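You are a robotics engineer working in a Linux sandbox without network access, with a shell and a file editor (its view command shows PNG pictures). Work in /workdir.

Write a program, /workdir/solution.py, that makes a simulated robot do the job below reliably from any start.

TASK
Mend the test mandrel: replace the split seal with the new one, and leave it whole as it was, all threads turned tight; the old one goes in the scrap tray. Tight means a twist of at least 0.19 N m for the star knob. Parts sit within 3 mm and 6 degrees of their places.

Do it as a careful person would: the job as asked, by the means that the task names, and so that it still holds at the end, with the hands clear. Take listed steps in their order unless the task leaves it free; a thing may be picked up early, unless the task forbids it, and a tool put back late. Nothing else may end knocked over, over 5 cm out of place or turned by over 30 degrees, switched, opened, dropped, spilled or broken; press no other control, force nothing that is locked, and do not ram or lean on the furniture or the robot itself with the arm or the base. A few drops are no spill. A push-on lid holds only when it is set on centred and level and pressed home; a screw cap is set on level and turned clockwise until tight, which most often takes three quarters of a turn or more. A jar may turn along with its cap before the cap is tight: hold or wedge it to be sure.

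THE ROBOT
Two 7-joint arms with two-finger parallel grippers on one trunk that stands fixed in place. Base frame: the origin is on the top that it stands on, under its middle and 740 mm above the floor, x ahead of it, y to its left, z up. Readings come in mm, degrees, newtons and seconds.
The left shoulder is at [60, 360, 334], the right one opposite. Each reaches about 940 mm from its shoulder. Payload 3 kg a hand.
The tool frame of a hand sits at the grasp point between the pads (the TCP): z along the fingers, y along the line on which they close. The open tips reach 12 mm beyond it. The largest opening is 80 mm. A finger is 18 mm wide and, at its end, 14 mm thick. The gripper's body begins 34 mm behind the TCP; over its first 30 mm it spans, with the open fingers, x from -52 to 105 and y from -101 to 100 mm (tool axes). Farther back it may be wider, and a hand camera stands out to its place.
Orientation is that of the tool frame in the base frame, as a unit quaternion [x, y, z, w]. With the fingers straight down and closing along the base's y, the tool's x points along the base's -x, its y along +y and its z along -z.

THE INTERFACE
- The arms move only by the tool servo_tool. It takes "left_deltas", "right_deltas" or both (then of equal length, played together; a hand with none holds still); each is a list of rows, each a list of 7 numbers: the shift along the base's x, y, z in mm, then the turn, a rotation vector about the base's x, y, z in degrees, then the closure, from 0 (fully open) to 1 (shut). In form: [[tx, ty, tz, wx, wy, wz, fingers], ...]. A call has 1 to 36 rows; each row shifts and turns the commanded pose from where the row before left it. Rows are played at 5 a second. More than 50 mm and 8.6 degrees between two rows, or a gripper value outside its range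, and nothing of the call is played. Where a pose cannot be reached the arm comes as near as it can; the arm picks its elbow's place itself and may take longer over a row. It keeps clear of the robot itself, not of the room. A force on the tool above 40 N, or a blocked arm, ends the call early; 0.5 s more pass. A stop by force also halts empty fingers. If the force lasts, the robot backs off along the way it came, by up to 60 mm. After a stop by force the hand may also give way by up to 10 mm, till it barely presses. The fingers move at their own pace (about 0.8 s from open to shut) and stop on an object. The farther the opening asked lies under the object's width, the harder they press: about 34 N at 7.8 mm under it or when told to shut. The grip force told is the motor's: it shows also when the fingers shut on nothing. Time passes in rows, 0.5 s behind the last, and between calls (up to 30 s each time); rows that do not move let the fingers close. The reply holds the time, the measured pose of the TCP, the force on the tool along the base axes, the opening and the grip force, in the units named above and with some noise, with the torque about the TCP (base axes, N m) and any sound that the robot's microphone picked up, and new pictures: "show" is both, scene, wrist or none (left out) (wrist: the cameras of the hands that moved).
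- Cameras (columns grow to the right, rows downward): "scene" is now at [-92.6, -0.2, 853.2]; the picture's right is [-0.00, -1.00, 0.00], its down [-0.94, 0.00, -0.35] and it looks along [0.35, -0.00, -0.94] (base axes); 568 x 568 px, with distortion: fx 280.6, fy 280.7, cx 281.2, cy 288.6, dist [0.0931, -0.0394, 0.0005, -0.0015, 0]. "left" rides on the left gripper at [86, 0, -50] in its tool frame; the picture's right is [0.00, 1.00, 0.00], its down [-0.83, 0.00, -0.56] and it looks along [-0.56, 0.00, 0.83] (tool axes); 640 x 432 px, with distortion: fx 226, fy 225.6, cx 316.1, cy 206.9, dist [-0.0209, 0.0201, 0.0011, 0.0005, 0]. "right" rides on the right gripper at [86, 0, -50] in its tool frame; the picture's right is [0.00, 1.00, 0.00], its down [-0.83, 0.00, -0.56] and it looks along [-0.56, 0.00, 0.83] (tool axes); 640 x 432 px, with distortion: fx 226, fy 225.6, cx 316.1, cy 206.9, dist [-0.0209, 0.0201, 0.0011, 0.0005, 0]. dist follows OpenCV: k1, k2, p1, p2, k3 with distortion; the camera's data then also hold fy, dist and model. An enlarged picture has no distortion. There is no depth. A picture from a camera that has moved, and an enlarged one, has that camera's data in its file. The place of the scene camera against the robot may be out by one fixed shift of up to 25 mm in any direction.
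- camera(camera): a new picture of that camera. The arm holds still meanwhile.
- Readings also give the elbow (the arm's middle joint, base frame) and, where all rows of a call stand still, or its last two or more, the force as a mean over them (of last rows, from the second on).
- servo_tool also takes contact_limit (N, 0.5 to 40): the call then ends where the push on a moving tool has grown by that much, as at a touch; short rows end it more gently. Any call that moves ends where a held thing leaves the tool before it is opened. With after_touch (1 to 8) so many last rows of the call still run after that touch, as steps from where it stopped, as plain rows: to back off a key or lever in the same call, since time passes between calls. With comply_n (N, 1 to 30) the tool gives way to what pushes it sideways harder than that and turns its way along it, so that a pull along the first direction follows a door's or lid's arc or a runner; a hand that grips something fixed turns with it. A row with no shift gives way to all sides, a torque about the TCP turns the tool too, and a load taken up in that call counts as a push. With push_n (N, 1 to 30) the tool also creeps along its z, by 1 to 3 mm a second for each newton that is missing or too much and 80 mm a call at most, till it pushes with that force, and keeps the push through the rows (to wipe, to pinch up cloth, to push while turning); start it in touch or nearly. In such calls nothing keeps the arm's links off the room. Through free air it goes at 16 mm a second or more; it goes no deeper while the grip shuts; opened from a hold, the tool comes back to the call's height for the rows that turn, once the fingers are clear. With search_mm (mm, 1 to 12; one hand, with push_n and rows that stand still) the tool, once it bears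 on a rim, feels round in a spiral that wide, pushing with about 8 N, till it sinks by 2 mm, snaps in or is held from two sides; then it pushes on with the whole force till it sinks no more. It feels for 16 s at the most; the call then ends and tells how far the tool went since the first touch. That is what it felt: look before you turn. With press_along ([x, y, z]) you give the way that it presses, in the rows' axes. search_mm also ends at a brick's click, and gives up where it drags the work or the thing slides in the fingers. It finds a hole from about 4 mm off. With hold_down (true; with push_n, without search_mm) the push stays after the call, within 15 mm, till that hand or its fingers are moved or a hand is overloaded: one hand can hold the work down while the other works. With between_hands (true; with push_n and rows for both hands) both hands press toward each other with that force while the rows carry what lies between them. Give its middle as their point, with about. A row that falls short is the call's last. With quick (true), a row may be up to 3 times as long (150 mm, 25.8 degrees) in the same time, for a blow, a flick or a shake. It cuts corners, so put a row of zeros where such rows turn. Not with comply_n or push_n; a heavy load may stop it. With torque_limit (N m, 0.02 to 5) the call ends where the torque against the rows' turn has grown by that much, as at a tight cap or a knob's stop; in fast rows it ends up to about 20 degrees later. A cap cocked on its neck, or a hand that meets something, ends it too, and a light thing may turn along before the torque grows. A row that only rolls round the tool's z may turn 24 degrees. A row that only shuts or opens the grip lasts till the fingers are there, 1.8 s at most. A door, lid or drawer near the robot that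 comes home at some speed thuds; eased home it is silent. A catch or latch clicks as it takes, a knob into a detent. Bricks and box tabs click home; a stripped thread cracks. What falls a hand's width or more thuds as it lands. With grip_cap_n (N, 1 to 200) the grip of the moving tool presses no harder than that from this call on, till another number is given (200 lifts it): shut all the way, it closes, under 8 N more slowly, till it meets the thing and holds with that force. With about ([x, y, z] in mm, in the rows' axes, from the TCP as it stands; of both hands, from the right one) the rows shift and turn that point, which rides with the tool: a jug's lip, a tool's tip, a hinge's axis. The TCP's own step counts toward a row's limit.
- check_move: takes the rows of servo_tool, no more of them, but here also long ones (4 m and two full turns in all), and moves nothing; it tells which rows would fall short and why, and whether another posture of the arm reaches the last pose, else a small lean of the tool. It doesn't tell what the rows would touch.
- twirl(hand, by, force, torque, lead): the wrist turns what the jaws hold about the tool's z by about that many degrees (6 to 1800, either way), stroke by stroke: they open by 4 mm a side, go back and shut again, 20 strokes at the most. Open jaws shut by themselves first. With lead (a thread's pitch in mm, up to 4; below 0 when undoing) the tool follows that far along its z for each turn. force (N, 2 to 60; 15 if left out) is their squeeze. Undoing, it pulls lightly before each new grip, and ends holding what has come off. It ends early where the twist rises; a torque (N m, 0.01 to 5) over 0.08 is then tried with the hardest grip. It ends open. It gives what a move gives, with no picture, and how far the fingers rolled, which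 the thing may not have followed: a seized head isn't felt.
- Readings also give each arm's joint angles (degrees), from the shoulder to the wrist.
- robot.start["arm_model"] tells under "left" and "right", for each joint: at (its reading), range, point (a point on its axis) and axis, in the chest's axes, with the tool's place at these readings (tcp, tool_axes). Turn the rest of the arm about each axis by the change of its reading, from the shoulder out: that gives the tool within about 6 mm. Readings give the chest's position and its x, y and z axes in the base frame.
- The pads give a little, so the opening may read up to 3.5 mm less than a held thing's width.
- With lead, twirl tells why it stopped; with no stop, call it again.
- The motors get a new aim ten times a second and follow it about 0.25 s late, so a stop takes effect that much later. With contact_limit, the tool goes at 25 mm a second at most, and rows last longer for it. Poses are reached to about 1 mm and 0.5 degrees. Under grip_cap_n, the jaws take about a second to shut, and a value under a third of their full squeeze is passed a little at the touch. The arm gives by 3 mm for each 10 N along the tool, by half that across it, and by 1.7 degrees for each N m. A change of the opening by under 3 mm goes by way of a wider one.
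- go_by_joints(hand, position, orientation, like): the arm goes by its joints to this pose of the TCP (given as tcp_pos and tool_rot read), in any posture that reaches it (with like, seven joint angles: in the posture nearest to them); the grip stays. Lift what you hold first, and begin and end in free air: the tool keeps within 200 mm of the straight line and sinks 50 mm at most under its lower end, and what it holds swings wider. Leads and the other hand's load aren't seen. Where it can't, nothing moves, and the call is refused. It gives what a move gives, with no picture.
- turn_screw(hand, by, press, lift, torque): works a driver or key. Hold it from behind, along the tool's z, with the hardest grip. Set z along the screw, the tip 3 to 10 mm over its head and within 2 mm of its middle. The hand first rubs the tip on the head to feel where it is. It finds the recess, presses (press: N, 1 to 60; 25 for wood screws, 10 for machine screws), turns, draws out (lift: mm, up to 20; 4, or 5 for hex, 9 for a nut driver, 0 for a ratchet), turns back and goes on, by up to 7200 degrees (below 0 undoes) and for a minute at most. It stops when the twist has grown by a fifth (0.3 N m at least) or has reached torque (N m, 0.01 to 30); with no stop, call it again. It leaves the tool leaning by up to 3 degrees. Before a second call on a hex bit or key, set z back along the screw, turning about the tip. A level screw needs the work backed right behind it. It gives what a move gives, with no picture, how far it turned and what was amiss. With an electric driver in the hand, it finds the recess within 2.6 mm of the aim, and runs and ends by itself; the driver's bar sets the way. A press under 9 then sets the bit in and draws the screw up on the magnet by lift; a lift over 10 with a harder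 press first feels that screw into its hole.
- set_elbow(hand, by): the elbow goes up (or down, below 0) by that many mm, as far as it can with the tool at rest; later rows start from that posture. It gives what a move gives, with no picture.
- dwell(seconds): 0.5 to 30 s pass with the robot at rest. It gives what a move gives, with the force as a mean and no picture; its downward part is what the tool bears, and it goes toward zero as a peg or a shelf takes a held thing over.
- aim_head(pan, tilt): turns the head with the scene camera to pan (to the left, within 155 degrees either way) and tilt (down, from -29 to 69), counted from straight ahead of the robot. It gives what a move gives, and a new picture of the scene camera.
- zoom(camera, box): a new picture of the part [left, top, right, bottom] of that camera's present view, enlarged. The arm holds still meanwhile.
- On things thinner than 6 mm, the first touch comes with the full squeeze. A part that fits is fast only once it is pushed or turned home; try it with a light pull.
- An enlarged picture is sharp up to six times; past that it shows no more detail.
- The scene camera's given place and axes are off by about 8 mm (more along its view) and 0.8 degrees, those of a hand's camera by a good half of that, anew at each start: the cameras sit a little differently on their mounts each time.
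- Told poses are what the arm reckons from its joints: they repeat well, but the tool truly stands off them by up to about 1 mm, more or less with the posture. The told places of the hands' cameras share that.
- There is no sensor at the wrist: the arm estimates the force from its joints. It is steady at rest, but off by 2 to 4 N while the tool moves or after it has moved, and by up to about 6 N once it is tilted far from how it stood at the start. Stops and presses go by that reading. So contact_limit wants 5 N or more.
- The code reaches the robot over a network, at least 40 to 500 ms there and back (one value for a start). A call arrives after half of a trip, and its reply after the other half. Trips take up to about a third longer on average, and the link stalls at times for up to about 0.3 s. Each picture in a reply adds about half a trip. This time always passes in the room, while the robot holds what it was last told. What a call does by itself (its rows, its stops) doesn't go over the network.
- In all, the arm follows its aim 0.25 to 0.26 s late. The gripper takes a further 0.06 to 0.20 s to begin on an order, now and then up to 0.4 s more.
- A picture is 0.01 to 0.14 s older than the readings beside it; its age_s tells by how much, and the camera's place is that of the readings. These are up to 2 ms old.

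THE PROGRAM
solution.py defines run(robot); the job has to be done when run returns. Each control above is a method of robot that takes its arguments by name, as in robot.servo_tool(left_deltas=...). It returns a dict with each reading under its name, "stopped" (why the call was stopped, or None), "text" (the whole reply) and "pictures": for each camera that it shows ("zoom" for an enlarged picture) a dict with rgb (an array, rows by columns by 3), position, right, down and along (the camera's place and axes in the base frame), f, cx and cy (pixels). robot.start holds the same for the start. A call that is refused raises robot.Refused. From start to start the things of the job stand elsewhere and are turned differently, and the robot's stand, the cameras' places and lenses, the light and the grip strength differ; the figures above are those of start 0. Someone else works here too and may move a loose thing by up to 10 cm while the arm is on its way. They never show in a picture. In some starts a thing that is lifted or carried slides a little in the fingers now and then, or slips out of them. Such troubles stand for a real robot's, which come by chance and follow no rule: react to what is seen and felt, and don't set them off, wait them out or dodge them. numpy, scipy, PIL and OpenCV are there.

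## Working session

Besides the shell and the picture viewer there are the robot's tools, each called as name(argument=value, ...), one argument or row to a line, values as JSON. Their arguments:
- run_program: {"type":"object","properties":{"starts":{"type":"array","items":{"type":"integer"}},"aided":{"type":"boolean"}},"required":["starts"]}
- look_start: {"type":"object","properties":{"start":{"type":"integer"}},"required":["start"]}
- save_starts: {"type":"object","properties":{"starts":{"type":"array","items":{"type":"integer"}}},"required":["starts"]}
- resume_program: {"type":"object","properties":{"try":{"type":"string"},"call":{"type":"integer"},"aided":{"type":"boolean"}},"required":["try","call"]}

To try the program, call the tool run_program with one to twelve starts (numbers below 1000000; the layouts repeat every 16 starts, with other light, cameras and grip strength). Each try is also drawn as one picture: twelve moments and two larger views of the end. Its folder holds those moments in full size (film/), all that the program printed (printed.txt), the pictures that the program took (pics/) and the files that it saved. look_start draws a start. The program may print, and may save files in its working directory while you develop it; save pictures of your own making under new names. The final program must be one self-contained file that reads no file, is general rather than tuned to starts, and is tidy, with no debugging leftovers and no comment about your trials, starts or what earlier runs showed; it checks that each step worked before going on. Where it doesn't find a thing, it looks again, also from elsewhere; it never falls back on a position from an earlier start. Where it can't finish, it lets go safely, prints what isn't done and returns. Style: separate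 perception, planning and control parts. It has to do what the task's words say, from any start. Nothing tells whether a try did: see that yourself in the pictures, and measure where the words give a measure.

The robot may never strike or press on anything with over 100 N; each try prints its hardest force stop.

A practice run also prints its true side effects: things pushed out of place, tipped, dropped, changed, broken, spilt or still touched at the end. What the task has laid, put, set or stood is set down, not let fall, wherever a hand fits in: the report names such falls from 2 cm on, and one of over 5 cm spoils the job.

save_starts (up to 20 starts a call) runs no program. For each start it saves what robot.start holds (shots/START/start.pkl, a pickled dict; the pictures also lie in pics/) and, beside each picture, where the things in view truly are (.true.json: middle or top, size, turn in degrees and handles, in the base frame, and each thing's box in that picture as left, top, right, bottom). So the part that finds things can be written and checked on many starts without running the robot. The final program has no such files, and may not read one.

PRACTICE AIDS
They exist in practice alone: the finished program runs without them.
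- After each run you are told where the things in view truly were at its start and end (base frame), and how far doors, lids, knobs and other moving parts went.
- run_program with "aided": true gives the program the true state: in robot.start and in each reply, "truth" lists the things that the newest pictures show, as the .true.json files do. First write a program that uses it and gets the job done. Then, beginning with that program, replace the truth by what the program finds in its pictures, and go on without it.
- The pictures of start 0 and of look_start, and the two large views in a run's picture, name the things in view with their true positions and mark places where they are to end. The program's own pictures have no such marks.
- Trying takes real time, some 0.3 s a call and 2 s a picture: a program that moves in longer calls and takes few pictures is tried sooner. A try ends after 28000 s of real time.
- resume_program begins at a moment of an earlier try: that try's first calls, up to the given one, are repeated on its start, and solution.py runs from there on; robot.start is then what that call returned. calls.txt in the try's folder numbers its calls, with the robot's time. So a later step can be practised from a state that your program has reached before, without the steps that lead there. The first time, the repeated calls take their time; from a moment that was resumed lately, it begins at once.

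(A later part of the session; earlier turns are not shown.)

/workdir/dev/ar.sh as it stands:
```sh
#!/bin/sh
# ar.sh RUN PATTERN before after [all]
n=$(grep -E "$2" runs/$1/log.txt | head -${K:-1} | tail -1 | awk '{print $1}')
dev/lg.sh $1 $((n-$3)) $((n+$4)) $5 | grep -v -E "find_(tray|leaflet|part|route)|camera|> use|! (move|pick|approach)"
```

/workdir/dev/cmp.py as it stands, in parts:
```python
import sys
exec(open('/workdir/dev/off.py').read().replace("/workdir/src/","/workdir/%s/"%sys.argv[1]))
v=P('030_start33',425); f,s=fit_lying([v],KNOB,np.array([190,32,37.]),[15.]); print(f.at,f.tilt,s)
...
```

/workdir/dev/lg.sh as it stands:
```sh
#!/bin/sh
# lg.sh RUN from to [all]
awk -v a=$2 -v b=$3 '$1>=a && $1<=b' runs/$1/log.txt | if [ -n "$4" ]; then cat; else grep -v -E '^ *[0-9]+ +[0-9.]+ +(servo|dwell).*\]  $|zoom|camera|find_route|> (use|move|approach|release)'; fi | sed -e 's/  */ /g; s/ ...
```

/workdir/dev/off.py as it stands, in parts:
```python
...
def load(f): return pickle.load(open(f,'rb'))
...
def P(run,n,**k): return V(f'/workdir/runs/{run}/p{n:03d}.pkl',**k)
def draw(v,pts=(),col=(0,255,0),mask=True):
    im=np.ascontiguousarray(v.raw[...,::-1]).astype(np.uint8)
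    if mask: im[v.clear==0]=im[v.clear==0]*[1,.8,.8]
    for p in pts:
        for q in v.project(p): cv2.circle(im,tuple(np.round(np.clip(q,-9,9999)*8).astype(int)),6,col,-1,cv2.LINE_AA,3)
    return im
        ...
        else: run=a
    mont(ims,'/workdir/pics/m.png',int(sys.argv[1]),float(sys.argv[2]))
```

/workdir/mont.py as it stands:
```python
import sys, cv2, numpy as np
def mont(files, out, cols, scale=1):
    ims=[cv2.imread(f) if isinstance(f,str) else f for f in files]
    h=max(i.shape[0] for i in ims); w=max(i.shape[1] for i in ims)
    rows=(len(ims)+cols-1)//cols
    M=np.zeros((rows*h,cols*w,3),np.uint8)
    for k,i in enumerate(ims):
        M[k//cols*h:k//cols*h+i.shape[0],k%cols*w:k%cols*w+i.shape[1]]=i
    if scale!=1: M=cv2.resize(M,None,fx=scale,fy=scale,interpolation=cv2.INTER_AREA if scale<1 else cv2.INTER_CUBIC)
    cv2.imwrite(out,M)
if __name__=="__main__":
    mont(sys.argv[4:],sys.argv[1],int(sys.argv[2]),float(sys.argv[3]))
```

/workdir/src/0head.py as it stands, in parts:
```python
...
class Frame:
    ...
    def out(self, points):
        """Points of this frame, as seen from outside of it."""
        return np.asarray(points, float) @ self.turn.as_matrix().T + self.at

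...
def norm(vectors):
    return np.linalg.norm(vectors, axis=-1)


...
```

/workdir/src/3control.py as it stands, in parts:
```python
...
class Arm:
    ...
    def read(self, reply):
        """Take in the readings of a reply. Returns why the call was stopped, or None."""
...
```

run_program(
  starts=[112,113,114,115,128,129,130,131,122,144,119,121],
)

```text
start 112: the program ran to its end; ended at 726 s after 230 calls; force stops 0; side effects: none; picture: runs/031_start112/film.png
truly, at the start (base frame, mm): distance sleeve middle [195.0, 80.0, 45.0], turned -90.0 degrees; backing ring middle [195.0, 80.0, 60.0], turned -90.0 degrees; seal middle [67.0, 168.0, 8.0], turned 25.0 degrees; pressure ring middle [195.0, 80.0, 88.0], turned -90.0 degrees; star knob middle [195.0, 80.0, 109.0], turned -90.0 degrees; split seal middle [195.0, 80.0, 73.0], turned -90.0 degrees; mandrel leaflet middle [396.0, -28.0, 133.0], turned -92.0 degrees; seal tray middle [205.0, 320.0, 11.0], turned -90.0 degrees
truly, at the end (base frame, mm): distance sleeve middle [195.0, 80.0, 45.0], turned -90.0 degrees; backing ring middle [195.0, 80.0, 60.0], turned -90.0 degrees; seal middle [195.0, 80.0, 73.0], turned 43.0 degrees; pressure ring middle [195.0, 80.0, 88.0], turned -90.0 degrees; star knob middle [195.0, 80.0, 109.0], turned 65.0 degrees; split seal middle [196.0, -171.0, 12.0], turned -116.0 degrees; scrap top [195.0, -170.0, 4.0], turned -90.0 degrees; mandrel leaflet middle [396.0, -28.0, 133.0], turned -92.0 degrees; scrap tray middle [195.0, -170.0, 11.0], turned -90.0 degrees
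The mandrel is mended.
calls 230 t 724.8 real 500

start 113: the program ran to its end; ended at 695 s after 221 calls; force stops 0; side effects: none; picture: runs/031_start113/film.png
truly, at the start (base frame, mm): distance sleeve middle [195.0, 80.0, 45.0], turned -90.0 degrees; backing ring middle [195.0, 80.0, 60.0], turned -90.0 degrees; seal middle [63.0, 134.0, 8.0], turned -10.0 degrees; pressure ring middle [195.0, 80.0, 88.0], turned -90.0 degrees; star knob middle [195.0, 80.0, 109.0], turned -90.0 degrees; split seal middle [195.0, 80.0, 73.0], turned -90.0 degrees; scrap top [195.0, -170.0, 4.0], turned -90.0 degrees; mandrel leaflet middle [447.0, 11.0, 133.0], turned -98.0 degrees; seal tray middle [205.0, 320.0, 11.0], turned -90.0 degrees
truly, at the end (base frame, mm): distance sleeve middle [195.0, 80.0, 45.0], turned -91.0 degrees; backing ring middle [195.0, 80.0, 60.0], turned -91.0 degrees; seal middle [195.0, 80.0, 73.0], turned 81.0 degrees; pressure ring middle [195.0, 80.0, 88.0], turned -104.0 degrees; star knob middle [195.0, 80.0, 109.0], turned -155.0 degrees; split seal middle [197.0, -170.0, 12.0], turned -115.0 degrees; scrap top [195.0, -170.0, 4.0], turned -90.0 degrees; mandrel leaflet middle [447.0, 11.0, 133.0], turned -98.0 degrees; scrap tray middle [195.0, -170.0, 11.0], turned -90.0 degrees
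The mandrel is mended.
calls 221 t 694.0 real 475

start 114: the program ran to its end; ended at 793 s after 241 calls; force stops 0; side effects: none; picture: runs/031_start114/film.png
truly, at the start (base frame, mm): distance sleeve middle [195.0, 80.0, 45.0], turned -90.0 degrees; backing ring middle [195.0, 80.0, 60.0], turned -90.0 degrees; seal middle [334.0, 93.0, 8.0], turned -49.0 degrees; pressure ring middle [195.0, 80.0, 88.0], turned -90.0 degrees; star knob middle [195.0, 80.0, 109.0], turned -90.0 degrees; split seal middle [195.0, 80.0, 73.0], turned -90.0 degrees; scrap top [195.0, -170.0, 4.0], turned -90.0 degrees; mandrel leaflet middle [502.0, 197.0, 133.0], turned -94.0 degrees
truly, at the end (base frame, mm): distance sleeve middle [195.0, 80.0, 45.0], turned -92.0 degrees; backing ring middle [195.0, 80.0, 60.0], turned -92.0 degrees; seal middle [195.0, 80.0, 73.0], turned 48.0 degrees; pressure ring middle [195.0, 80.0, 88.0], turned -91.0 degrees; star knob middle [195.0, 80.0, 108.0], turned -47.0 degrees; split seal middle [195.0, -171.0, 12.0], turned -107.0 degrees; scrap top [195.0, -170.0, 4.0], turned -90.0 degrees; scrap tray middle [195.0, -170.0, 11.0], turned -90.0 degrees
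Trouble: the new seal is not where it was.
The mandrel is mended.
calls 241 t 791.5 real 590

start 115: the program ran to its end; ended at 790 s after 252 calls; force stops 0; side effects: tm scrap was pushed out of place; picture: runs/031_start115/film.png
truly, at the start (base frame, mm): seal middle [298.0, 136.0, 8.0], turned 179.0 degrees; pressure ring middle [195.0, 80.0, 88.0], turned -90.0 degrees; star knob middle [195.0, 80.0, 109.0], turned -90.0 degrees; split seal middle [195.0, 80.0, 73.0], turned -90.0 degrees; scrap top [195.0, -170.0, 4.0], turned -90.0 degrees; mandrel leaflet middle [475.0, 93.0, 133.0], turned -81.0 degrees; seal tray middle [205.0, 320.0, 11.0], turned -90.0 degrees
truly, at the end (base frame, mm): seal middle [195.0, 80.0, 73.0], turned -65.0 degrees; pressure ring middle [195.0, 80.0, 88.0], turned 139.0 degrees; star knob middle [195.0, 80.0, 108.0], turned -90.0 degrees; split seal middle [200.0, -221.0, 12.0], turned -97.0 degrees; scrap top [199.0, -221.0, 4.0], turned -87.0 degrees; mandrel leaflet middle [475.0, 93.0, 133.0], turned -81.0 degrees; scrap tray middle [199.0, -221.0, 11.0], turned -87.0 degrees
Trouble: the right arm was stopped: stopped in row 5 (right hand): the held thing left the tool; the commanded pose is now the measured one.
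The mandrel is mended.
calls 252 t 788.4 real 569

start 128: the program ran to its end; ended at 986 s after 343 calls; force stops 0; side effects: none; picture: runs/031_start128/film.png
truly, at the start (base frame, mm): seal middle [67.0, 168.0, 8.0], turned 25.0 degrees; pressure ring middle [195.0, 80.0, 88.0], turned -90.0 degrees; star knob middle [195.0, 80.0, 109.0], turned -90.0 degrees; split seal middle [195.0, 80.0, 73.0], turned -90.0 degrees; scrap top [195.0, -170.0, 4.0], turned -90.0 degrees; mandrel leaflet middle [396.0, -28.0, 133.0], turned -92.0 degrees
truly, at the end (base frame, mm): seal middle [195.0, 80.0, 73.0], turned 50.0 degrees; pressure ring middle [195.0, 80.0, 88.0], turned 48.0 degrees; star knob middle [195.0, 80.0, 108.0], turned 80.0 degrees; split seal middle [194.0, -169.0, 12.0], turned -117.0 degrees; scrap top [195.0, -170.0, 4.0], turned -90.0 degrees; mandrel leaflet middle [396.0, -28.0, 133.0], turned -92.0 degrees; scrap tray middle [195.0, -170.0, 11.0], turned -90.0 degrees
Trouble: the right arm was stopped: stopped in row 1 (right hand): the held thing left the tool; the commanded pose is now the measured one.
Trouble: the right arm was stopped: stopped in row 7 (right hand): the held thing left the tool; the commanded pose is now the measured one.
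Trouble: the new seal did not come along.
The mandrel is mended.
calls 343 t 984.6 real 693

start 129: the program ran to its end; ended at 780 s after 238 calls; force stops 0; side effects: none; picture: runs/031_start129/film.png
truly, at the start (base frame, mm): distance sleeve middle [195.0, 80.0, 45.0], turned -90.0 degrees; backing ring middle [195.0, 80.0, 60.0], turned -90.0 degrees; seal middle [63.0, 134.0, 8.0], turned -10.0 degrees; pressure ring middle [195.0, 80.0, 88.0], turned -90.0 degrees; star knob middle [195.0, 80.0, 109.0], turned -90.0 degrees; split seal middle [195.0, 80.0, 73.0], turned -90.0 degrees; scrap top [195.0, -170.0, 4.0], turned -90.0 degrees; mandrel leaflet middle [447.0, 11.0, 133.0], turned -98.0 degrees
truly, at the end (base frame, mm): seal middle [195.0, 80.0, 73.0], turned 99.0 degrees; pressure ring middle [195.0, 80.0, 88.0], turned -75.0 degrees; star knob middle [195.0, 80.0, 108.0], turned 140.0 degrees; split seal middle [197.0, -169.0, 12.0], turned -107.0 degrees; scrap top [195.0, -170.0, 4.0], turned -90.0 degrees; mandrel leaflet middle [447.0, 11.0, 133.0], turned -98.0 degrees; scrap tray middle [195.0, -170.0, 11.0], turned -90.0 degrees
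Trouble: the fingers shut to 0 mm, not on the star knob.
The mandrel is mended.
calls 238 t 778.2 real 548

start 130: the program ran to its end; ended at 721 s after 214 calls; force stops 0; side effects: none; picture: runs/031_start130/film.png
truly, at the start (base frame, mm): distance sleeve middle [195.0, 80.0, 45.0], turned -90.0 degrees; seal middle [334.0, 93.0, 8.0], turned -49.0 degrees; pressure ring middle [195.0, 80.0, 88.0], turned -90.0 degrees; star knob middle [195.0, 80.0, 109.0], turned -90.0 degrees; split seal middle [195.0, 80.0, 73.0], turned -90.0 degrees; scrap top [195.0, -170.0, 4.0], turned -90.0 degrees; mandrel leaflet middle [502.0, 197.0, 133.0], turned -94.0 degrees
truly, at the end (base frame, mm): distance sleeve middle [195.0, 80.0, 45.0], turned -91.0 degrees; seal middle [195.0, 80.0, 73.0], turned 100.0 degrees; pressure ring middle [195.0, 80.0, 88.0], turned -91.0 degrees; star knob middle [195.0, 80.0, 109.0], turned -117.0 degrees; split seal middle [197.0, -170.0, 12.0], turned -107.0 degrees; scrap top [195.0, -170.0, 4.0], turned -90.0 degrees; scrap tray middle [195.0, -170.0, 11.0], turned -90.0 degrees
The mandrel is mended.
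calls 214 t 719.6 real 515

start 131: the program ran to its end; ended at 775 s after 236 calls; force stops 0; side effects: none; picture: runs/031_start131/film.png
truly, at the start (base frame, mm): seal middle [298.0, 136.0, 8.0], turned 179.0 degrees; pressure ring middle [195.0, 80.0, 88.0], turned -90.0 degrees; star knob middle [195.0, 80.0, 109.0], turned -90.0 degrees; split seal middle [195.0, 80.0, 73.0], turned -90.0 degrees; scrap top [195.0, -170.0, 4.0], turned -90.0 degrees; mandrel leaflet middle [475.0, 93.0, 133.0], turned -81.0 degrees
truly, at the end (base frame, mm): seal middle [195.0, 80.0, 73.0], turned -52.0 degrees; pressure ring middle [195.0, 80.0, 88.0], turned -96.0 degrees; star knob middle [195.0, 80.0, 109.0], turned 89.0 degrees; split seal middle [194.0, -169.0, 12.0], turned -118.0 degrees; scrap top [195.0, -170.0, 4.0], turned -90.0 degrees; mandrel leaflet middle [475.0, 93.0, 133.0], turned -81.0 degrees; scrap tray middle [195.0, -170.0, 11.0], turned -90.0 degrees
Trouble: the split seal did not come along.
The mandrel is mended.
calls 236 t 773.7 real 545

start 122: the program ran to its end; ended at 727 s after 216 calls; force stops 0; side effects: none; picture: runs/031_start122/film.png
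truly, at the start (base frame, mm): seal middle [240.0, 307.0, 12.0], turned -93.0 degrees; pressure ring middle [195.0, 30.0, 88.0], turned -90.0 degrees; star knob middle [195.0, 30.0, 109.0], turned -90.0 degrees; split seal middle [195.0, 30.0, 73.0], turned -90.0 degrees; scrap top [195.0, -220.0, 4.0], turned -90.0 degrees; mandrel leaflet middle [393.0, -37.0, 133.0], turned -90.0 degrees; seal tray middle [266.0, 290.0, 11.0], turned -117.0 degrees
truly, at the end (base frame, mm): seal middle [195.0, 30.0, 73.0], turned -111.0 degrees; pressure ring middle [195.0, 30.0, 88.0], turned -90.0 degrees; star knob middle [195.0, 30.0, 109.0], turned 38.0 degrees; split seal middle [195.0, -219.0, 12.0], turned -105.0 degrees; scrap top [195.0, -220.0, 4.0], turned -90.0 degrees; mandrel leaflet middle [393.0, -37.0, 133.0], turned -90.0 degrees; scrap tray middle [195.0, -220.0, 11.0], turned -90.0 degrees
The mandrel is mended.
calls 216 t 726.0 real 518

start 144: the program ran to its end; ended at 724 s after 227 calls; force stops 0; side effects: none; picture: runs/031_start144/film.png
truly, at the start (base frame, mm): distance sleeve middle [195.0, 80.0, 45.0], turned -90.0 degrees; backing ring middle [195.0, 80.0, 60.0], turned -90.0 degrees; seal middle [67.0, 168.0, 8.0], turned 25.0 degrees; pressure ring middle [195.0, 80.0, 88.0], turned -90.0 degrees; star knob middle [195.0, 80.0, 109.0], turned -90.0 degrees; split seal middle [195.0, 80.0, 73.0], turned -90.0 degrees; mandrel leaflet middle [396.0, -28.0, 133.0], turned -92.0 degrees
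truly, at the end (base frame, mm): distance sleeve middle [195.0, 80.0, 45.0], turned -90.0 degrees; backing ring middle [195.0, 80.0, 60.0], turned -90.0 degrees; seal middle [195.0, 80.0, 73.0], turned 44.0 degrees; pressure ring middle [195.0, 80.0, 88.0], turned -86.0 degrees; star knob middle [195.0, 80.0, 109.0], turned 71.0 degrees; split seal middle [192.0, -171.0, 12.0], turned -117.0 degrees; scrap top [195.0, -170.0, 4.0], turned -90.0 degrees; mandrel leaflet middle [396.0, -28.0, 133.0], turned -92.0 degrees; scrap tray middle [195.0, -170.0, 11.0], turned -90.0 degrees
The mandrel is mended.
calls 227 t 723.1 real 506

start 119: the program ran to its end; ended at 870 s after 309 calls; force stops 0; side effects: none; picture: runs/031_start119/film.png
truly, at the start (base frame, mm): seal middle [84.0, 198.0, 8.0], turned -152.0 degrees; pressure ring middle [195.0, 80.0, 88.0], turned -90.0 degrees; star knob middle [195.0, 80.0, 109.0], turned -90.0 degrees; split seal middle [195.0, 80.0, 73.0], turned -90.0 degrees; scrap top [195.0, -170.0, 4.0], turned -90.0 degrees; mandrel leaflet middle [431.0, 104.0, 133.0], turned -79.0 degrees
truly, at the end (base frame, mm): seal middle [195.0, 80.0, 73.0], turned 72.0 degrees; pressure ring middle [195.0, 80.0, 88.0], turned -97.0 degrees; star knob middle [195.0, 80.0, 108.0], turned 18.0 degrees; split seal middle [194.0, -173.0, 12.0], turned -107.0 degrees; scrap top [195.0, -170.0, 4.0], turned -90.0 degrees; mandrel leaflet middle [431.0, 104.0, 133.0], turned -79.0 degrees; scrap tray middle [195.0, -170.0, 11.0], turned -90.0 degrees
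Trouble: the pressure ring did not get down to its spot.
Trouble: the new seal is not where it was.
The mandrel is mended.
calls 309 t 868.0 real 610

start 121: the program ran to its end; ended at 947 s after 295 calls; force stops 0; side effects: none; picture: runs/031_start121/film.png
truly, at the start (base frame, mm): distance sleeve middle [195.0, 80.0, 45.0], turned -90.0 degrees; backing ring middle [195.0, 80.0, 60.0], turned -90.0 degrees; seal middle [304.0, 133.0, 8.0], turned 94.0 degrees; pressure ring middle [195.0, 80.0, 88.0], turned -90.0 degrees; star knob middle [195.0, 80.0, 109.0], turned -90.0 degrees; split seal middle [195.0, 80.0, 73.0], turned -90.0 degrees; mandrel leaflet middle [466.0, 185.0, 133.0], turned -93.0 degrees; seal tray middle [205.0, 320.0, 11.0], turned -90.0 degrees
truly, at the end (base frame, mm): distance sleeve middle [195.0, 80.0, 45.0], turned -90.0 degrees; backing ring middle [195.0, 80.0, 60.0], turned -91.0 degrees; seal middle [195.0, 80.0, 73.0], turned -147.0 degrees; pressure ring middle [195.0, 80.0, 88.0], turned 54.0 degrees; star knob middle [195.0, 80.0, 109.0], turned -152.0 degrees; split seal middle [197.0, -168.0, 12.0], turned -115.0 degrees; scrap top [195.0, -170.0, 4.0], turned -90.0 degrees; scrap tray middle [195.0, -170.0, 11.0], turned -90.0 degrees; mandrel leaflet middle [466.0, 185.0, 133.0], turned -93.0 degrees
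Trouble: the new seal is not where it was.
Trouble: the star knob did not come along.
The mandrel is mended.
calls 295 t 944.7 real 654
```

```bash
cd /workdir && W=250 dev/ar.sh 031_start115 "left the tool" 8 18 all | cut -c1-260 | grep -v -E "zoom|> (approach|move)"; grep -E "find_tray \(True" runs/031_start115/log.txt | sed 's/  */ /g' | head; grep -h -E "left the tool.*heard" runs/03*/log.txt runs/029*/log.txt | sed 's/  */ /g; s/stopped in//; s/the held.*one//' | cut -c1-260; ls runs/031_start115/film
```

```text
 61 291.3 servo r 1 [196.2 78.5 138.9] [122.8 -0.3 0. ] F [-0.3 0.7 0.9] Tz -0.03 w 53.1 0.1 q [-31 -22 107 143 37 36 -76] 
 62 292.4 servo r 2 [196.2 79.1 119.5] [122.8 -0.3 0. ] F [-0.3 0.2 0.8] Tz -0.13 w 53.1 0.0 q [-37 -24 114 143 41 34 -79] 
 63 293.2 servo r 1 [196. 79. 119.5] [122.8 -0.3 0. ] F [1. 0.9 0.9] Tz -0.22 w 53.1 0.1 q [-37 -24 114 143 41 34 -79] 
 64 294.1 servo r 1 [195.2 79.8 119.3] [122.8 -0.3 0. ] F [0.4 -0.6 0.7] Tz -0.17 w 53.1 0.1 q [-36 -24 114 143 41 34 -79] 
 65 296.4 servo r 8 {'cl': 8} [195.5 79.3 95.2] [122.8 -0.3 0. ] F [0.3 1.3 0. ] Tz 0.01 w 53.1 0.0 q [-42 -27 121 142 47 32 -83] 
 66 298.0 servo r 1 [195.3 79.2 95.4] [122.8 -0.3 0. ] F [0.5 0.5 0. ] Tz -0.11 w 45.5 36.7 q [-42 -27 121 142 47 32 -83] 
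 67 300.5 servo r 9 {'cl': 22} [194.7 79.4 138.8] [122.8 -0.3 0. ] F [-1. 0.4 -2. ] Tz -0.25 w 45.5 36.4 q [-31 -21 108 143 37 36 -76] 
 67 300.5 > lay_down (function)
 69 304.9 servo r 5 [199.4 -40. 145.5] [121.3 -0.3 0.2] F [-0.6 0.7 0.3] Tz -0.14 w 0.0 29.0 q [8 -24 68 163 43 35 -85] stopped in row 5 (right hand): the held thing left the tool; the commanded pose is now the measured one 
 69 304.9 ! lay_down the right arm was stopped: stopped in row 5 (right hand): the held thing left the tool; the commanded pose is now the measured one
 69 304.9 > back_off ()
 70 306.1 dwell r 0 {'seconds': 0.5} [199.5 -40. 145.5] [121.3 -0.3 0.2] F [-0.8 0.1 0.4] Tz -0.2 w 0.0 29.2 q [7 -24 68 163 43 35 -85] 
 71 307.7 servo r 1 [199.4 -40. 145.4] [121.3 -0.3 0.2] F [-1. 0.8 0. ] Tz -0.2 w 79.9 0.0 q [7 -24 68 163 43 35 -85] 
 73 309.8 servo r 6 [195.4 79.4 165. ] [122.7 -0.2 -0.1] F [-1. 0. 0.] Tz -0.1 w 79.9 0.2 q [-22 -18 98 144 30 37 -71] 
 74 309.8 = fit_on_post (pressure ring) (<[199.6 73.3 88.7] tilt 0.0 head -8>, 0.00) 
 76 313.7 servo r 12 [195.1 79.4 164.7] [-167. 0.1 -0.1] F [-0.8 1.3 0.9] Tz -0.16 w 79.9 0.0 q [-33 -6 107 145 11 34 -128] 
 77 313.7 = fit_on_post (pressure ring) (<[207.6 82.2 93.9] tilt 0.0 head -0>, 0.02) 
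 79 317.7 servo r 12 [195.3 79.4 165. ] [122.7 -0.2 -0.1] F [-0.3 0. -0.1] Tz -0.16 w 79.9 0.0 q [-22 -17 98 144 29 37 -71] 
 81 322.4 servo r 19 [299.1 -60. 399.9] [-0. 33.8 -0.1] F [-0.9 1.1 1.9] Tz 0.11 w 79.9 0.1 q [-31 -34 58 122 38 112 17] 
 83 322.4 = fit_lying (pressure ring) (<[174.2 -107.6 7. ] tilt 0.0 head 10>, 0.95) 
 83 322.4 > pick (pressure ring, [195.5 79.5 88. ])
 85 329.7 servo r 14 [172.7 -107.9 144.5] [85.8 -0.3 -0.1] F [-0.3 -0.3 0.8] Tz -0.1 w 79.9 0.1 q [18 -45 68 173 62 48 -60] 
 87 332.3 servo r 3 [172.9 -108.2 56. ] [85.7 -0.3 -0.1] F [-1.3 1. 0.3] Tz -0.03 w 79.9 0.1 q [-17 -28 108 168 84 26 -76] 
 7 11.1 = find_tray (True) <[ 195.6 -172.8 0. ] tilt 0.0 head 0> 
 22 35.0 = find_tray (True) <[ 195.6 -170.2 0. ] tilt 0.0 head 0> 
 48 274.9 = find_tray (True) <[ 196.4 -169.8 0. ] tilt 0.0 head 0> 
 82 322.4 = find_tray (True) <[ 200. -221.8 0. ] tilt 0.0 head 4> 
 86 329.7 = find_tray (True) <[ 209.4 -211.2 0. ] tilt 0.0 head 94> 
 98 347.7 = find_tray (True) None 
 134 408.2 = find_tray (True) <[ 198.6 -221.4 0. ] tilt 0.0 head 4> 
 137 411.9 = find_tray (True) <[ 199. -221.4 0. ] tilt 0.0 head 4> 
 155 447.4 = find_tray (True) None 
 160 455.1 = find_tray (True) None 
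 66 302.7 servo r 5 [159.2 -38.2 144.6] [117.7 -0.6 0.4] F [-1.1 2.1 0.4] Tz -0.01 w 0.0 35.0 q [ 18 -25 64 165 44 34 -76]  row 5 (right hand):  ['heard: thud']
 162 501.7 servo r 8 [195. 79.7 143.4] [123. 0.2 -0.3] F [0.8 0.4 0.9] Tz 0.1 w 0.0 25.4 q [ 47 5 25 145 -5 30 -46]  row 8 (right hand):  ['heard: thud']
00_0s.png
01_16s.png
02_35s.png
03_85s.png
04_194s.png
05_280s.png
06_332s.png
07_392s.png
08_462s.png
09_542s.png
10_636s.png
11_790s.png
```

```bash
cd /workdir && python3 - <<'E'
exec(open('dev/off.py').read())
ims=[]
for f in ('05_280s','06_332s'):
    im=cv2.imread(f'runs/031_start115/film/{f}.png'); cv2.putText(im,f,(4,20),0,.7,(255,0,255),2); ims.append(im)
for n in (48,60,74,82):
    try: im=draw(P('031_start115',n),mask=False)
    except Exception as e: print(n,e); continue
    cv2.putText(im,str(n),(4,20),0,.7,(255,0,255),2); ims.append(im)
mont(ims,'pics/m.png',3,0.8)
E
sed -n '66,71p' runs/031_start115/calls.txt | cut -c1-400; ls runs/031_start115/p0*.pkl | tr '\n' ' ' | sed 's/runs.031_start115.//g'
```

```text
66 298.0 s servo_tool
67 300.5 s servo_tool
68 302.7 s check_move
69 304.9 s servo_tool
70 306.1 s dwell
71 307.7 s servo_tool
p004.pkl p007.pkl p010.pkl p013.pkl p016.pkl p019.pkl p022.pkl p026.pkl p048.pkl p050.pkl p056.pkl p060.pkl p074.pkl p077.pkl p082.pkl p083.pkl p086.pkl p088.pkl p098.pkl 
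```

View /workdir/pics/m.png

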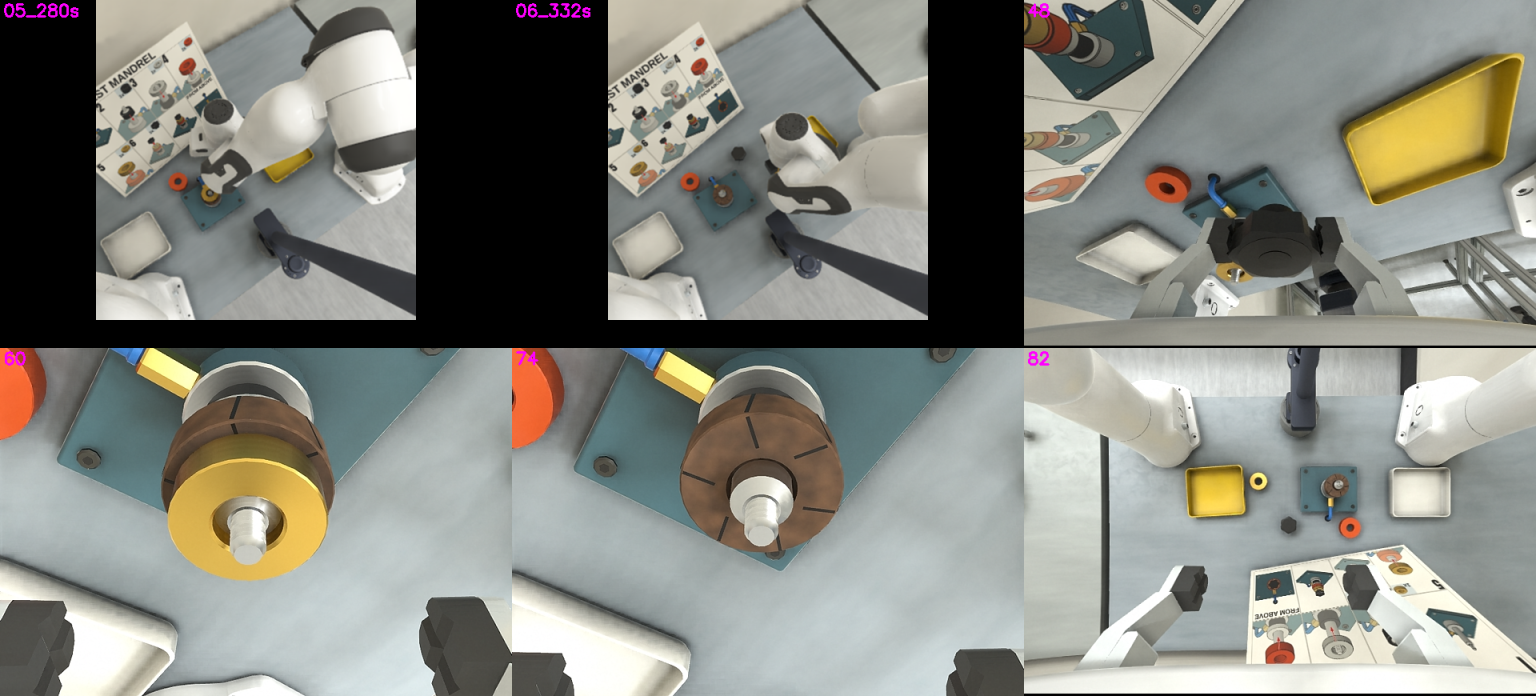

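```bash
cd /workdir && python3 - <<'E'
exec(open('dev/off.py').read())
import os
# aided runs: true moves of trays / leaflet
for d in sorted(glob.glob('runs/0[123]*_start*')):
    last={};out=[]
    for f in sorted(glob.glob(d+'/p[0-9]*.pkl')):
        try: T=load(f)['truth']
        except Exception: continue
        for t in T:
            if t['name'] in ('scrap tray','seal tray','mandrel leaflet'):
                c=np.array(t['centre'])
                if t['name'] in last and norm(c-last[t['name']][0])>4: out.append(f"{t['name']} {last[t['name']][1]}-{f[-7:-4]} {norm(c-last[t['name']][0]):.0f}")
                last[t['name']]=(c,f[-7:-4])
    if out:
        ev=[l.split()[0] for l in open(d+'/log.txt') if ('! move' in l and ('DROP' in l or 'left the' in l))]
        print(d[5:],out,'drops at',ev)
E
W=200 dev/ar.sh 031_start119 "did not get down" 6 1 all | cut -c1-250; W=200 dev/ar.sh 031_start129 "shut to 0" 8 22 | cut -c1-200;  W=260 dev/ar.sh 031_start131 "did not come" 4 0 all | head -3;  W=260 dev/ar.sh 031_start121 "did not come" 4 0 all | head -3
```

```text
024_start11 ['seal tray 123-131 21'] drops at []
024_start17 ['scrap tray 026-050 13'] drops at ['45']
024_start24 ['seal tray 123-131 20', 'seal tray 146-155 16', 'seal tray 187-196 19'] drops at []
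024_start27 ['seal tray 132-139 15'] drops at []
024_start8 ['seal tray 126-135 16'] drops at []
026_start13 ['seal tray 182-195 4'] drops at ['190']
028_start8 ['seal tray 254-263 4'] drops at ['47', '134', '163', '199']
028_start9 ['scrap tray 239-253 39'] drops at ['47', '99', '135', '248']
030_start39 ['scrap tray 026-051 8'] drops at ['46', '75', '112', '220']
 67 310.2 servo r 5 [149.2 -39.4 146. ] [119.5 -0.4 0.1] F [-1.3 0.6 -1.6] Tz -0.06 w 45.6 31.7 q [23 -25 61 166 42 34 -74] 
 69 314.0 servo r 3 [149.6 -40.2 57.8] [119.4 -0.2 -0.1] F [0.7 -0.3 0.2] Tz 0.11 w 45.6 30.8 q [-49 -12 136 163 49 12 -80] 
 70 314.0 = fit_held (pressure ring) (<[0.6 1.2 8.2] tilt 179.7 head -60>, 0.97) world <[148.9 -41.3 49.6] tilt 0.2 head -1> 
 71 316.9 servo r 8 {'cl': 8} [149.3 -39.3 39.5] [119.5 -0.2 -0.1] F [0.9 1.4 1. ] Tz 0.11 w 45.6 31.2 q [-71 -14 158 162 51 7 -83] 
 72 319.0 servo r 6 {'cl': 6} [149.1 -39.6 36. ] [119.5 -0.2 -0.1] F [-0.8 1.4 -0.9] Tz -0.01 w 45.6 30.7 q [-76 -15 163 162 49 6 -82] 
 72 319.0 ! lay_down the pressure ring did not get down to its spot
 72 319.0 > back_off ()
 73 320.4 dwell r 0 {'seconds': 0.5} [149.1 -39.7 36. ] [119.5 -0.2 -0.1] F [-0.9 1.6 -0.9] Tz 0.0 w 45.6 30.7 q [-76 -15 163 162 49 6 -82] 
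 182 488.6 = fit_lying (star knob) (<[230.3 -39.7 13.1] tilt 0.0 head -36>, 0.93) 
 182 488.6 = approach (star knob, function, 53.00) [230.3 -39.7 17.1 121.9 0. ] 
 186 495.7 > back_off ()
 189 500.6 > pick (star knob, [195.4 80. 109. ])
 197 518.1 = fit_lying (star knob) (<[306. -15.7 13.1] tilt 0.0 head 24>, 0.93) 
 197 518.1 = approach (star knob, function, 53.00) [306. -15.7 17.1 -5.4 0. ] 
 202 527.8 > screw_on ()
 202 527.8 > lower_onto_post (118.50)
 205 533.4 = sight_axis () [196.2 80.1 0. ] 
 206 533.4 = fit_held (star knob) (<[1.3 -0.7 3.6] tilt 179.8 head 151>, 0.99) world <[197.4 79.1 150.2] tilt 0.2 head 152> 
 100 346.8 servo l 1 [195.8 80.6 78.8] [-114.2 -0.1 -0.1] F [-4.5 -1.7 -1.1] Tz 0.26 w 52.8 43.2 q [90 -1 -27 171 -2 9 -49] 
 101 348.9 servo l 12 {'cl': 22} [195.3 80.7 105.8] [-114. -0.1 0.1] F [-1.4 -0.1 -0.6] Tz 0.1 w 9.6 43.0 q [85 -9 -25 172 -13 16 -41] stopped in row 7 (left hand): TOUCH
 101 348.9 > release ()
 205 598.1 servo r 1 [251.4 -39.5 17.1] [124.1 0.3 -0. ] F [-0.6 -0.1 -0.5] Tz 0.07 w 45.1 42.1 q [53 20 2 157 -16 3 -52] 
 206 600.9 servo r 9 {'cl': 22} [251.5 -39.9 59.1] [124.1 0.3 -0. ] F [1.3 -0.7 -1.7] Tz -0.06 w 45.8 0.1 q [46 11 10 160 -11 10 -57] 
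 206 600.9 > release ()
```

```bash
cd /workdir && grep -n "scrap_tray\|seal_tray\|trays()\|scrap tray\|seal tray" src/*.py dev/harness.py dev/off.py dev/mkresume.py | cut -c1-170; cat dev/mkresume.py | cut -c1-220; cat dev/drop.py
```

```text
src/0head.py:4:scrap tray, and the new seal, the ring and the knob go back on; the knob is then turned tight.
src/0head.py:191:    scrap_tray: Frame = None
src/0head.py:192:    seal_tray: Frame = None
src/0head.py:197:        return [tray for tray in (self.scrap_tray, self.seal_tray) if tray is not None]
src/0head.py:203:        return TRAY_FLOOR if any(covers(tray, TRAY, point) for tray in self.trays()) else 0.0
src/1perception.py:468:    found["scrap tray"] = find_tray(views, True, bench.scrap_tray)
src/1perception.py:469:    found["seal tray"] = find_tray(views, False, bench.seal_tray)
src/1perception.py:470:    bench.scrap_tray = found["scrap tray"] or bench.scrap_tray
src/1perception.py:471:    bench.seal_tray = found["seal tray"] or bench.seal_tray
src/2planning.py:115:    distances += [tray_distance(tray.into(points)) - TRAY_DOUBT for tray in bench.trays()]
src/2planning.py:304:    if (gap < 13 or covers(bench.scrap_tray, TRAY, spot) or min(reaches.values()) < 200
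src/2planning.py:325:    """Spots in the scrap tray where nothing lies."""
src/2planning.py:326:    spots = bench.scrap_tray.out([[0.0, y, 0.0] for y in (0, 20, -20, 34, -34)])
src/4job.py:325:    def lay_in_scrap_tray(self):
src/4job.py:328:            raise Trouble("the split seal does not lie flat in the scrap tray")
src/4job.py:332:        return seal.is_flat and covers(self.bench.scrap_tray, TRAY, seal.at, OLD_SEAL.radius - 2)
src/4job.py:408:        self.survey(["scrap tray", NEW_SEAL.name], ["leaflet", "seal tray"])
src/4job.py:416:                destination = self.bench.scrap_tray if part is OLD_SEAL else self.bench.seat(part)
src/4job.py:435:            self.move(OLD_SEAL, self.lay_in_scrap_tray)
src/4job.py:481:            ("lay the split seal in the scrap tray", lambda: self.move(OLD_SEAL, self.lay_in_scrap_tray)),
src/4job.py:485:            ("see that the split seal still lies in the scrap tray", self.check_scrap),
dev/harness.py:43:                parts={p.name: _fr(f) for p, f in b.parts.items()}, **{k: _fr(getattr(b, k)) for k in ('mandrel', 'scrap_tray', 'seal_tray', 'leaflet')}
dev/off.py:9:def bench_of(s): return Bench(*[FR(s[k]) for k in ('mandrel','scrap_tray','seal_tray','leaflet')],{BY[k]:FR(v) for k,v in s['parts'].items()})
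dev/mkresume.py:26:    self.bench=Bench(*[_FR(_ST[k]) for k in ("mandrel","scrap_tray","seal_tray","leaflet")],{{BY[k]:_FR(v) for k,v in _ST["parts"].items()}})
# mkresume.py RUN CALL FIRST_STEP  -> dev/res.py (append after harness): restores the job's beliefs
import sys,pickle,glob,base64
run,call,step=sys.argv[1],int(sys.argv[2]),int(sys.argv[3])
f=open(f'runs/{run}/states.pkl','rb'); st=None
while True:
    try: n,s=pickle.load(f)
    except EOFError: break
    if n<=call: st=s
cast={}
for p in sorted(glob.glob(f'runs/{run}/p*.pkl')):
    d=pickle.load(open(p,'rb')); cast[d['state']['hand']]=d['cast']
s0=pickle.load(open('shots/0/start.pkl','rb'))
blob=base64.b64encode(pickle.dumps((st,cast,s0['arm_model']))).decode()
open('dev/res.py','w').write(f'''
import base64 as _b64
_ST,_CAST,_AM=_pk.loads(_b64.b64decode("{blob}"))
def _FR(t): return None if t is None else Frame(np.array(t[0]),Rotation.from_quat(t[1]))
def _fake(robot):
    robot.start.setdefault("arm_model",_AM)
    robot.start["pictures"]={{h:dict(rgb=np.ones((432,640,3))*(130*_CAST.get(h,np.ones(3))*GRIPPER_COLOUR-8),f=226,cx=316.1,cy=206.9) for h in SIDE}}
_init2=Job.__init__
def _i2(self,robot):
    _fake(robot); _init2(self,robot); BY={{p.name:p for p in PARTS}}
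    if _ST["hand"]!=self.arm.hand: self.arm,self.idle=self.idle,self.arm
    for a in (self.arm,self.idle): a.mount,a.calibrated,a.facing=_ST["arms"][a.hand]
    self.bench=Bench(*[_FR(_ST[k]) for k in ("mandrel","scrap_tray","seal_tray","leaflet")],{{BY[k]:_FR(v) for k,v in _ST["parts"].items()}})
    if _ST["load"] and self.arm.squeeze>3 and self.arm.width>5: self.load=Load(BY[_ST["load"][0]],_FR(_ST["load"][1])); self.arm.closure=1.0
Job.__init__=_i2
_steps=Job.steps
Job.steps=lambda self:_steps(self)[{step}:]
''')

_play = Arm.play
_D = dict(rng=None, left=4)
def _p(self, waypoints, step=36.0, turn=7.5, **limits):
    j = _S['job']
    if _D['rng'] is None: _D['rng'] = np.random.default_rng(int(np.asarray(self.robot.start['pictures']['right']['rgb']).sum()) % 100000 + SEED)
    rng = _D['rng']
    if j.load and self is j.arm and len(waypoints) > 1 and not limits and _D['left'] and max(w[2] for w in waypoints) < 200 and rng.random() < (0.55 if j.load.part is KNOB else 0.35):
        rows = self.rows(waypoints, step, turn)[:36]
        k = int(rng.integers(0, len(rows))); rows = [list(r) for r in rows[:k + 3]]
        for r in rows[k:]: r[6] = 1 - min(80, self.width + 8) / 80
        _D['left'] -= 1; _log('INJECTED DROP', j.load.part.name)
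        self.read(self.robot.servo_tool(**{f'{self.hand}_deltas': rows}))
        self.read(self.robot.servo_tool(**{f'{self.hand}_deltas': [[0.0] * 6 + [1.0]]}))
        self.adopt_measured_pose()
        return 'DROP ' + j.load.part.name
    return _play(self, waypoints, step, turn, **limits)
Arm.play = _p
SEED = 2
```

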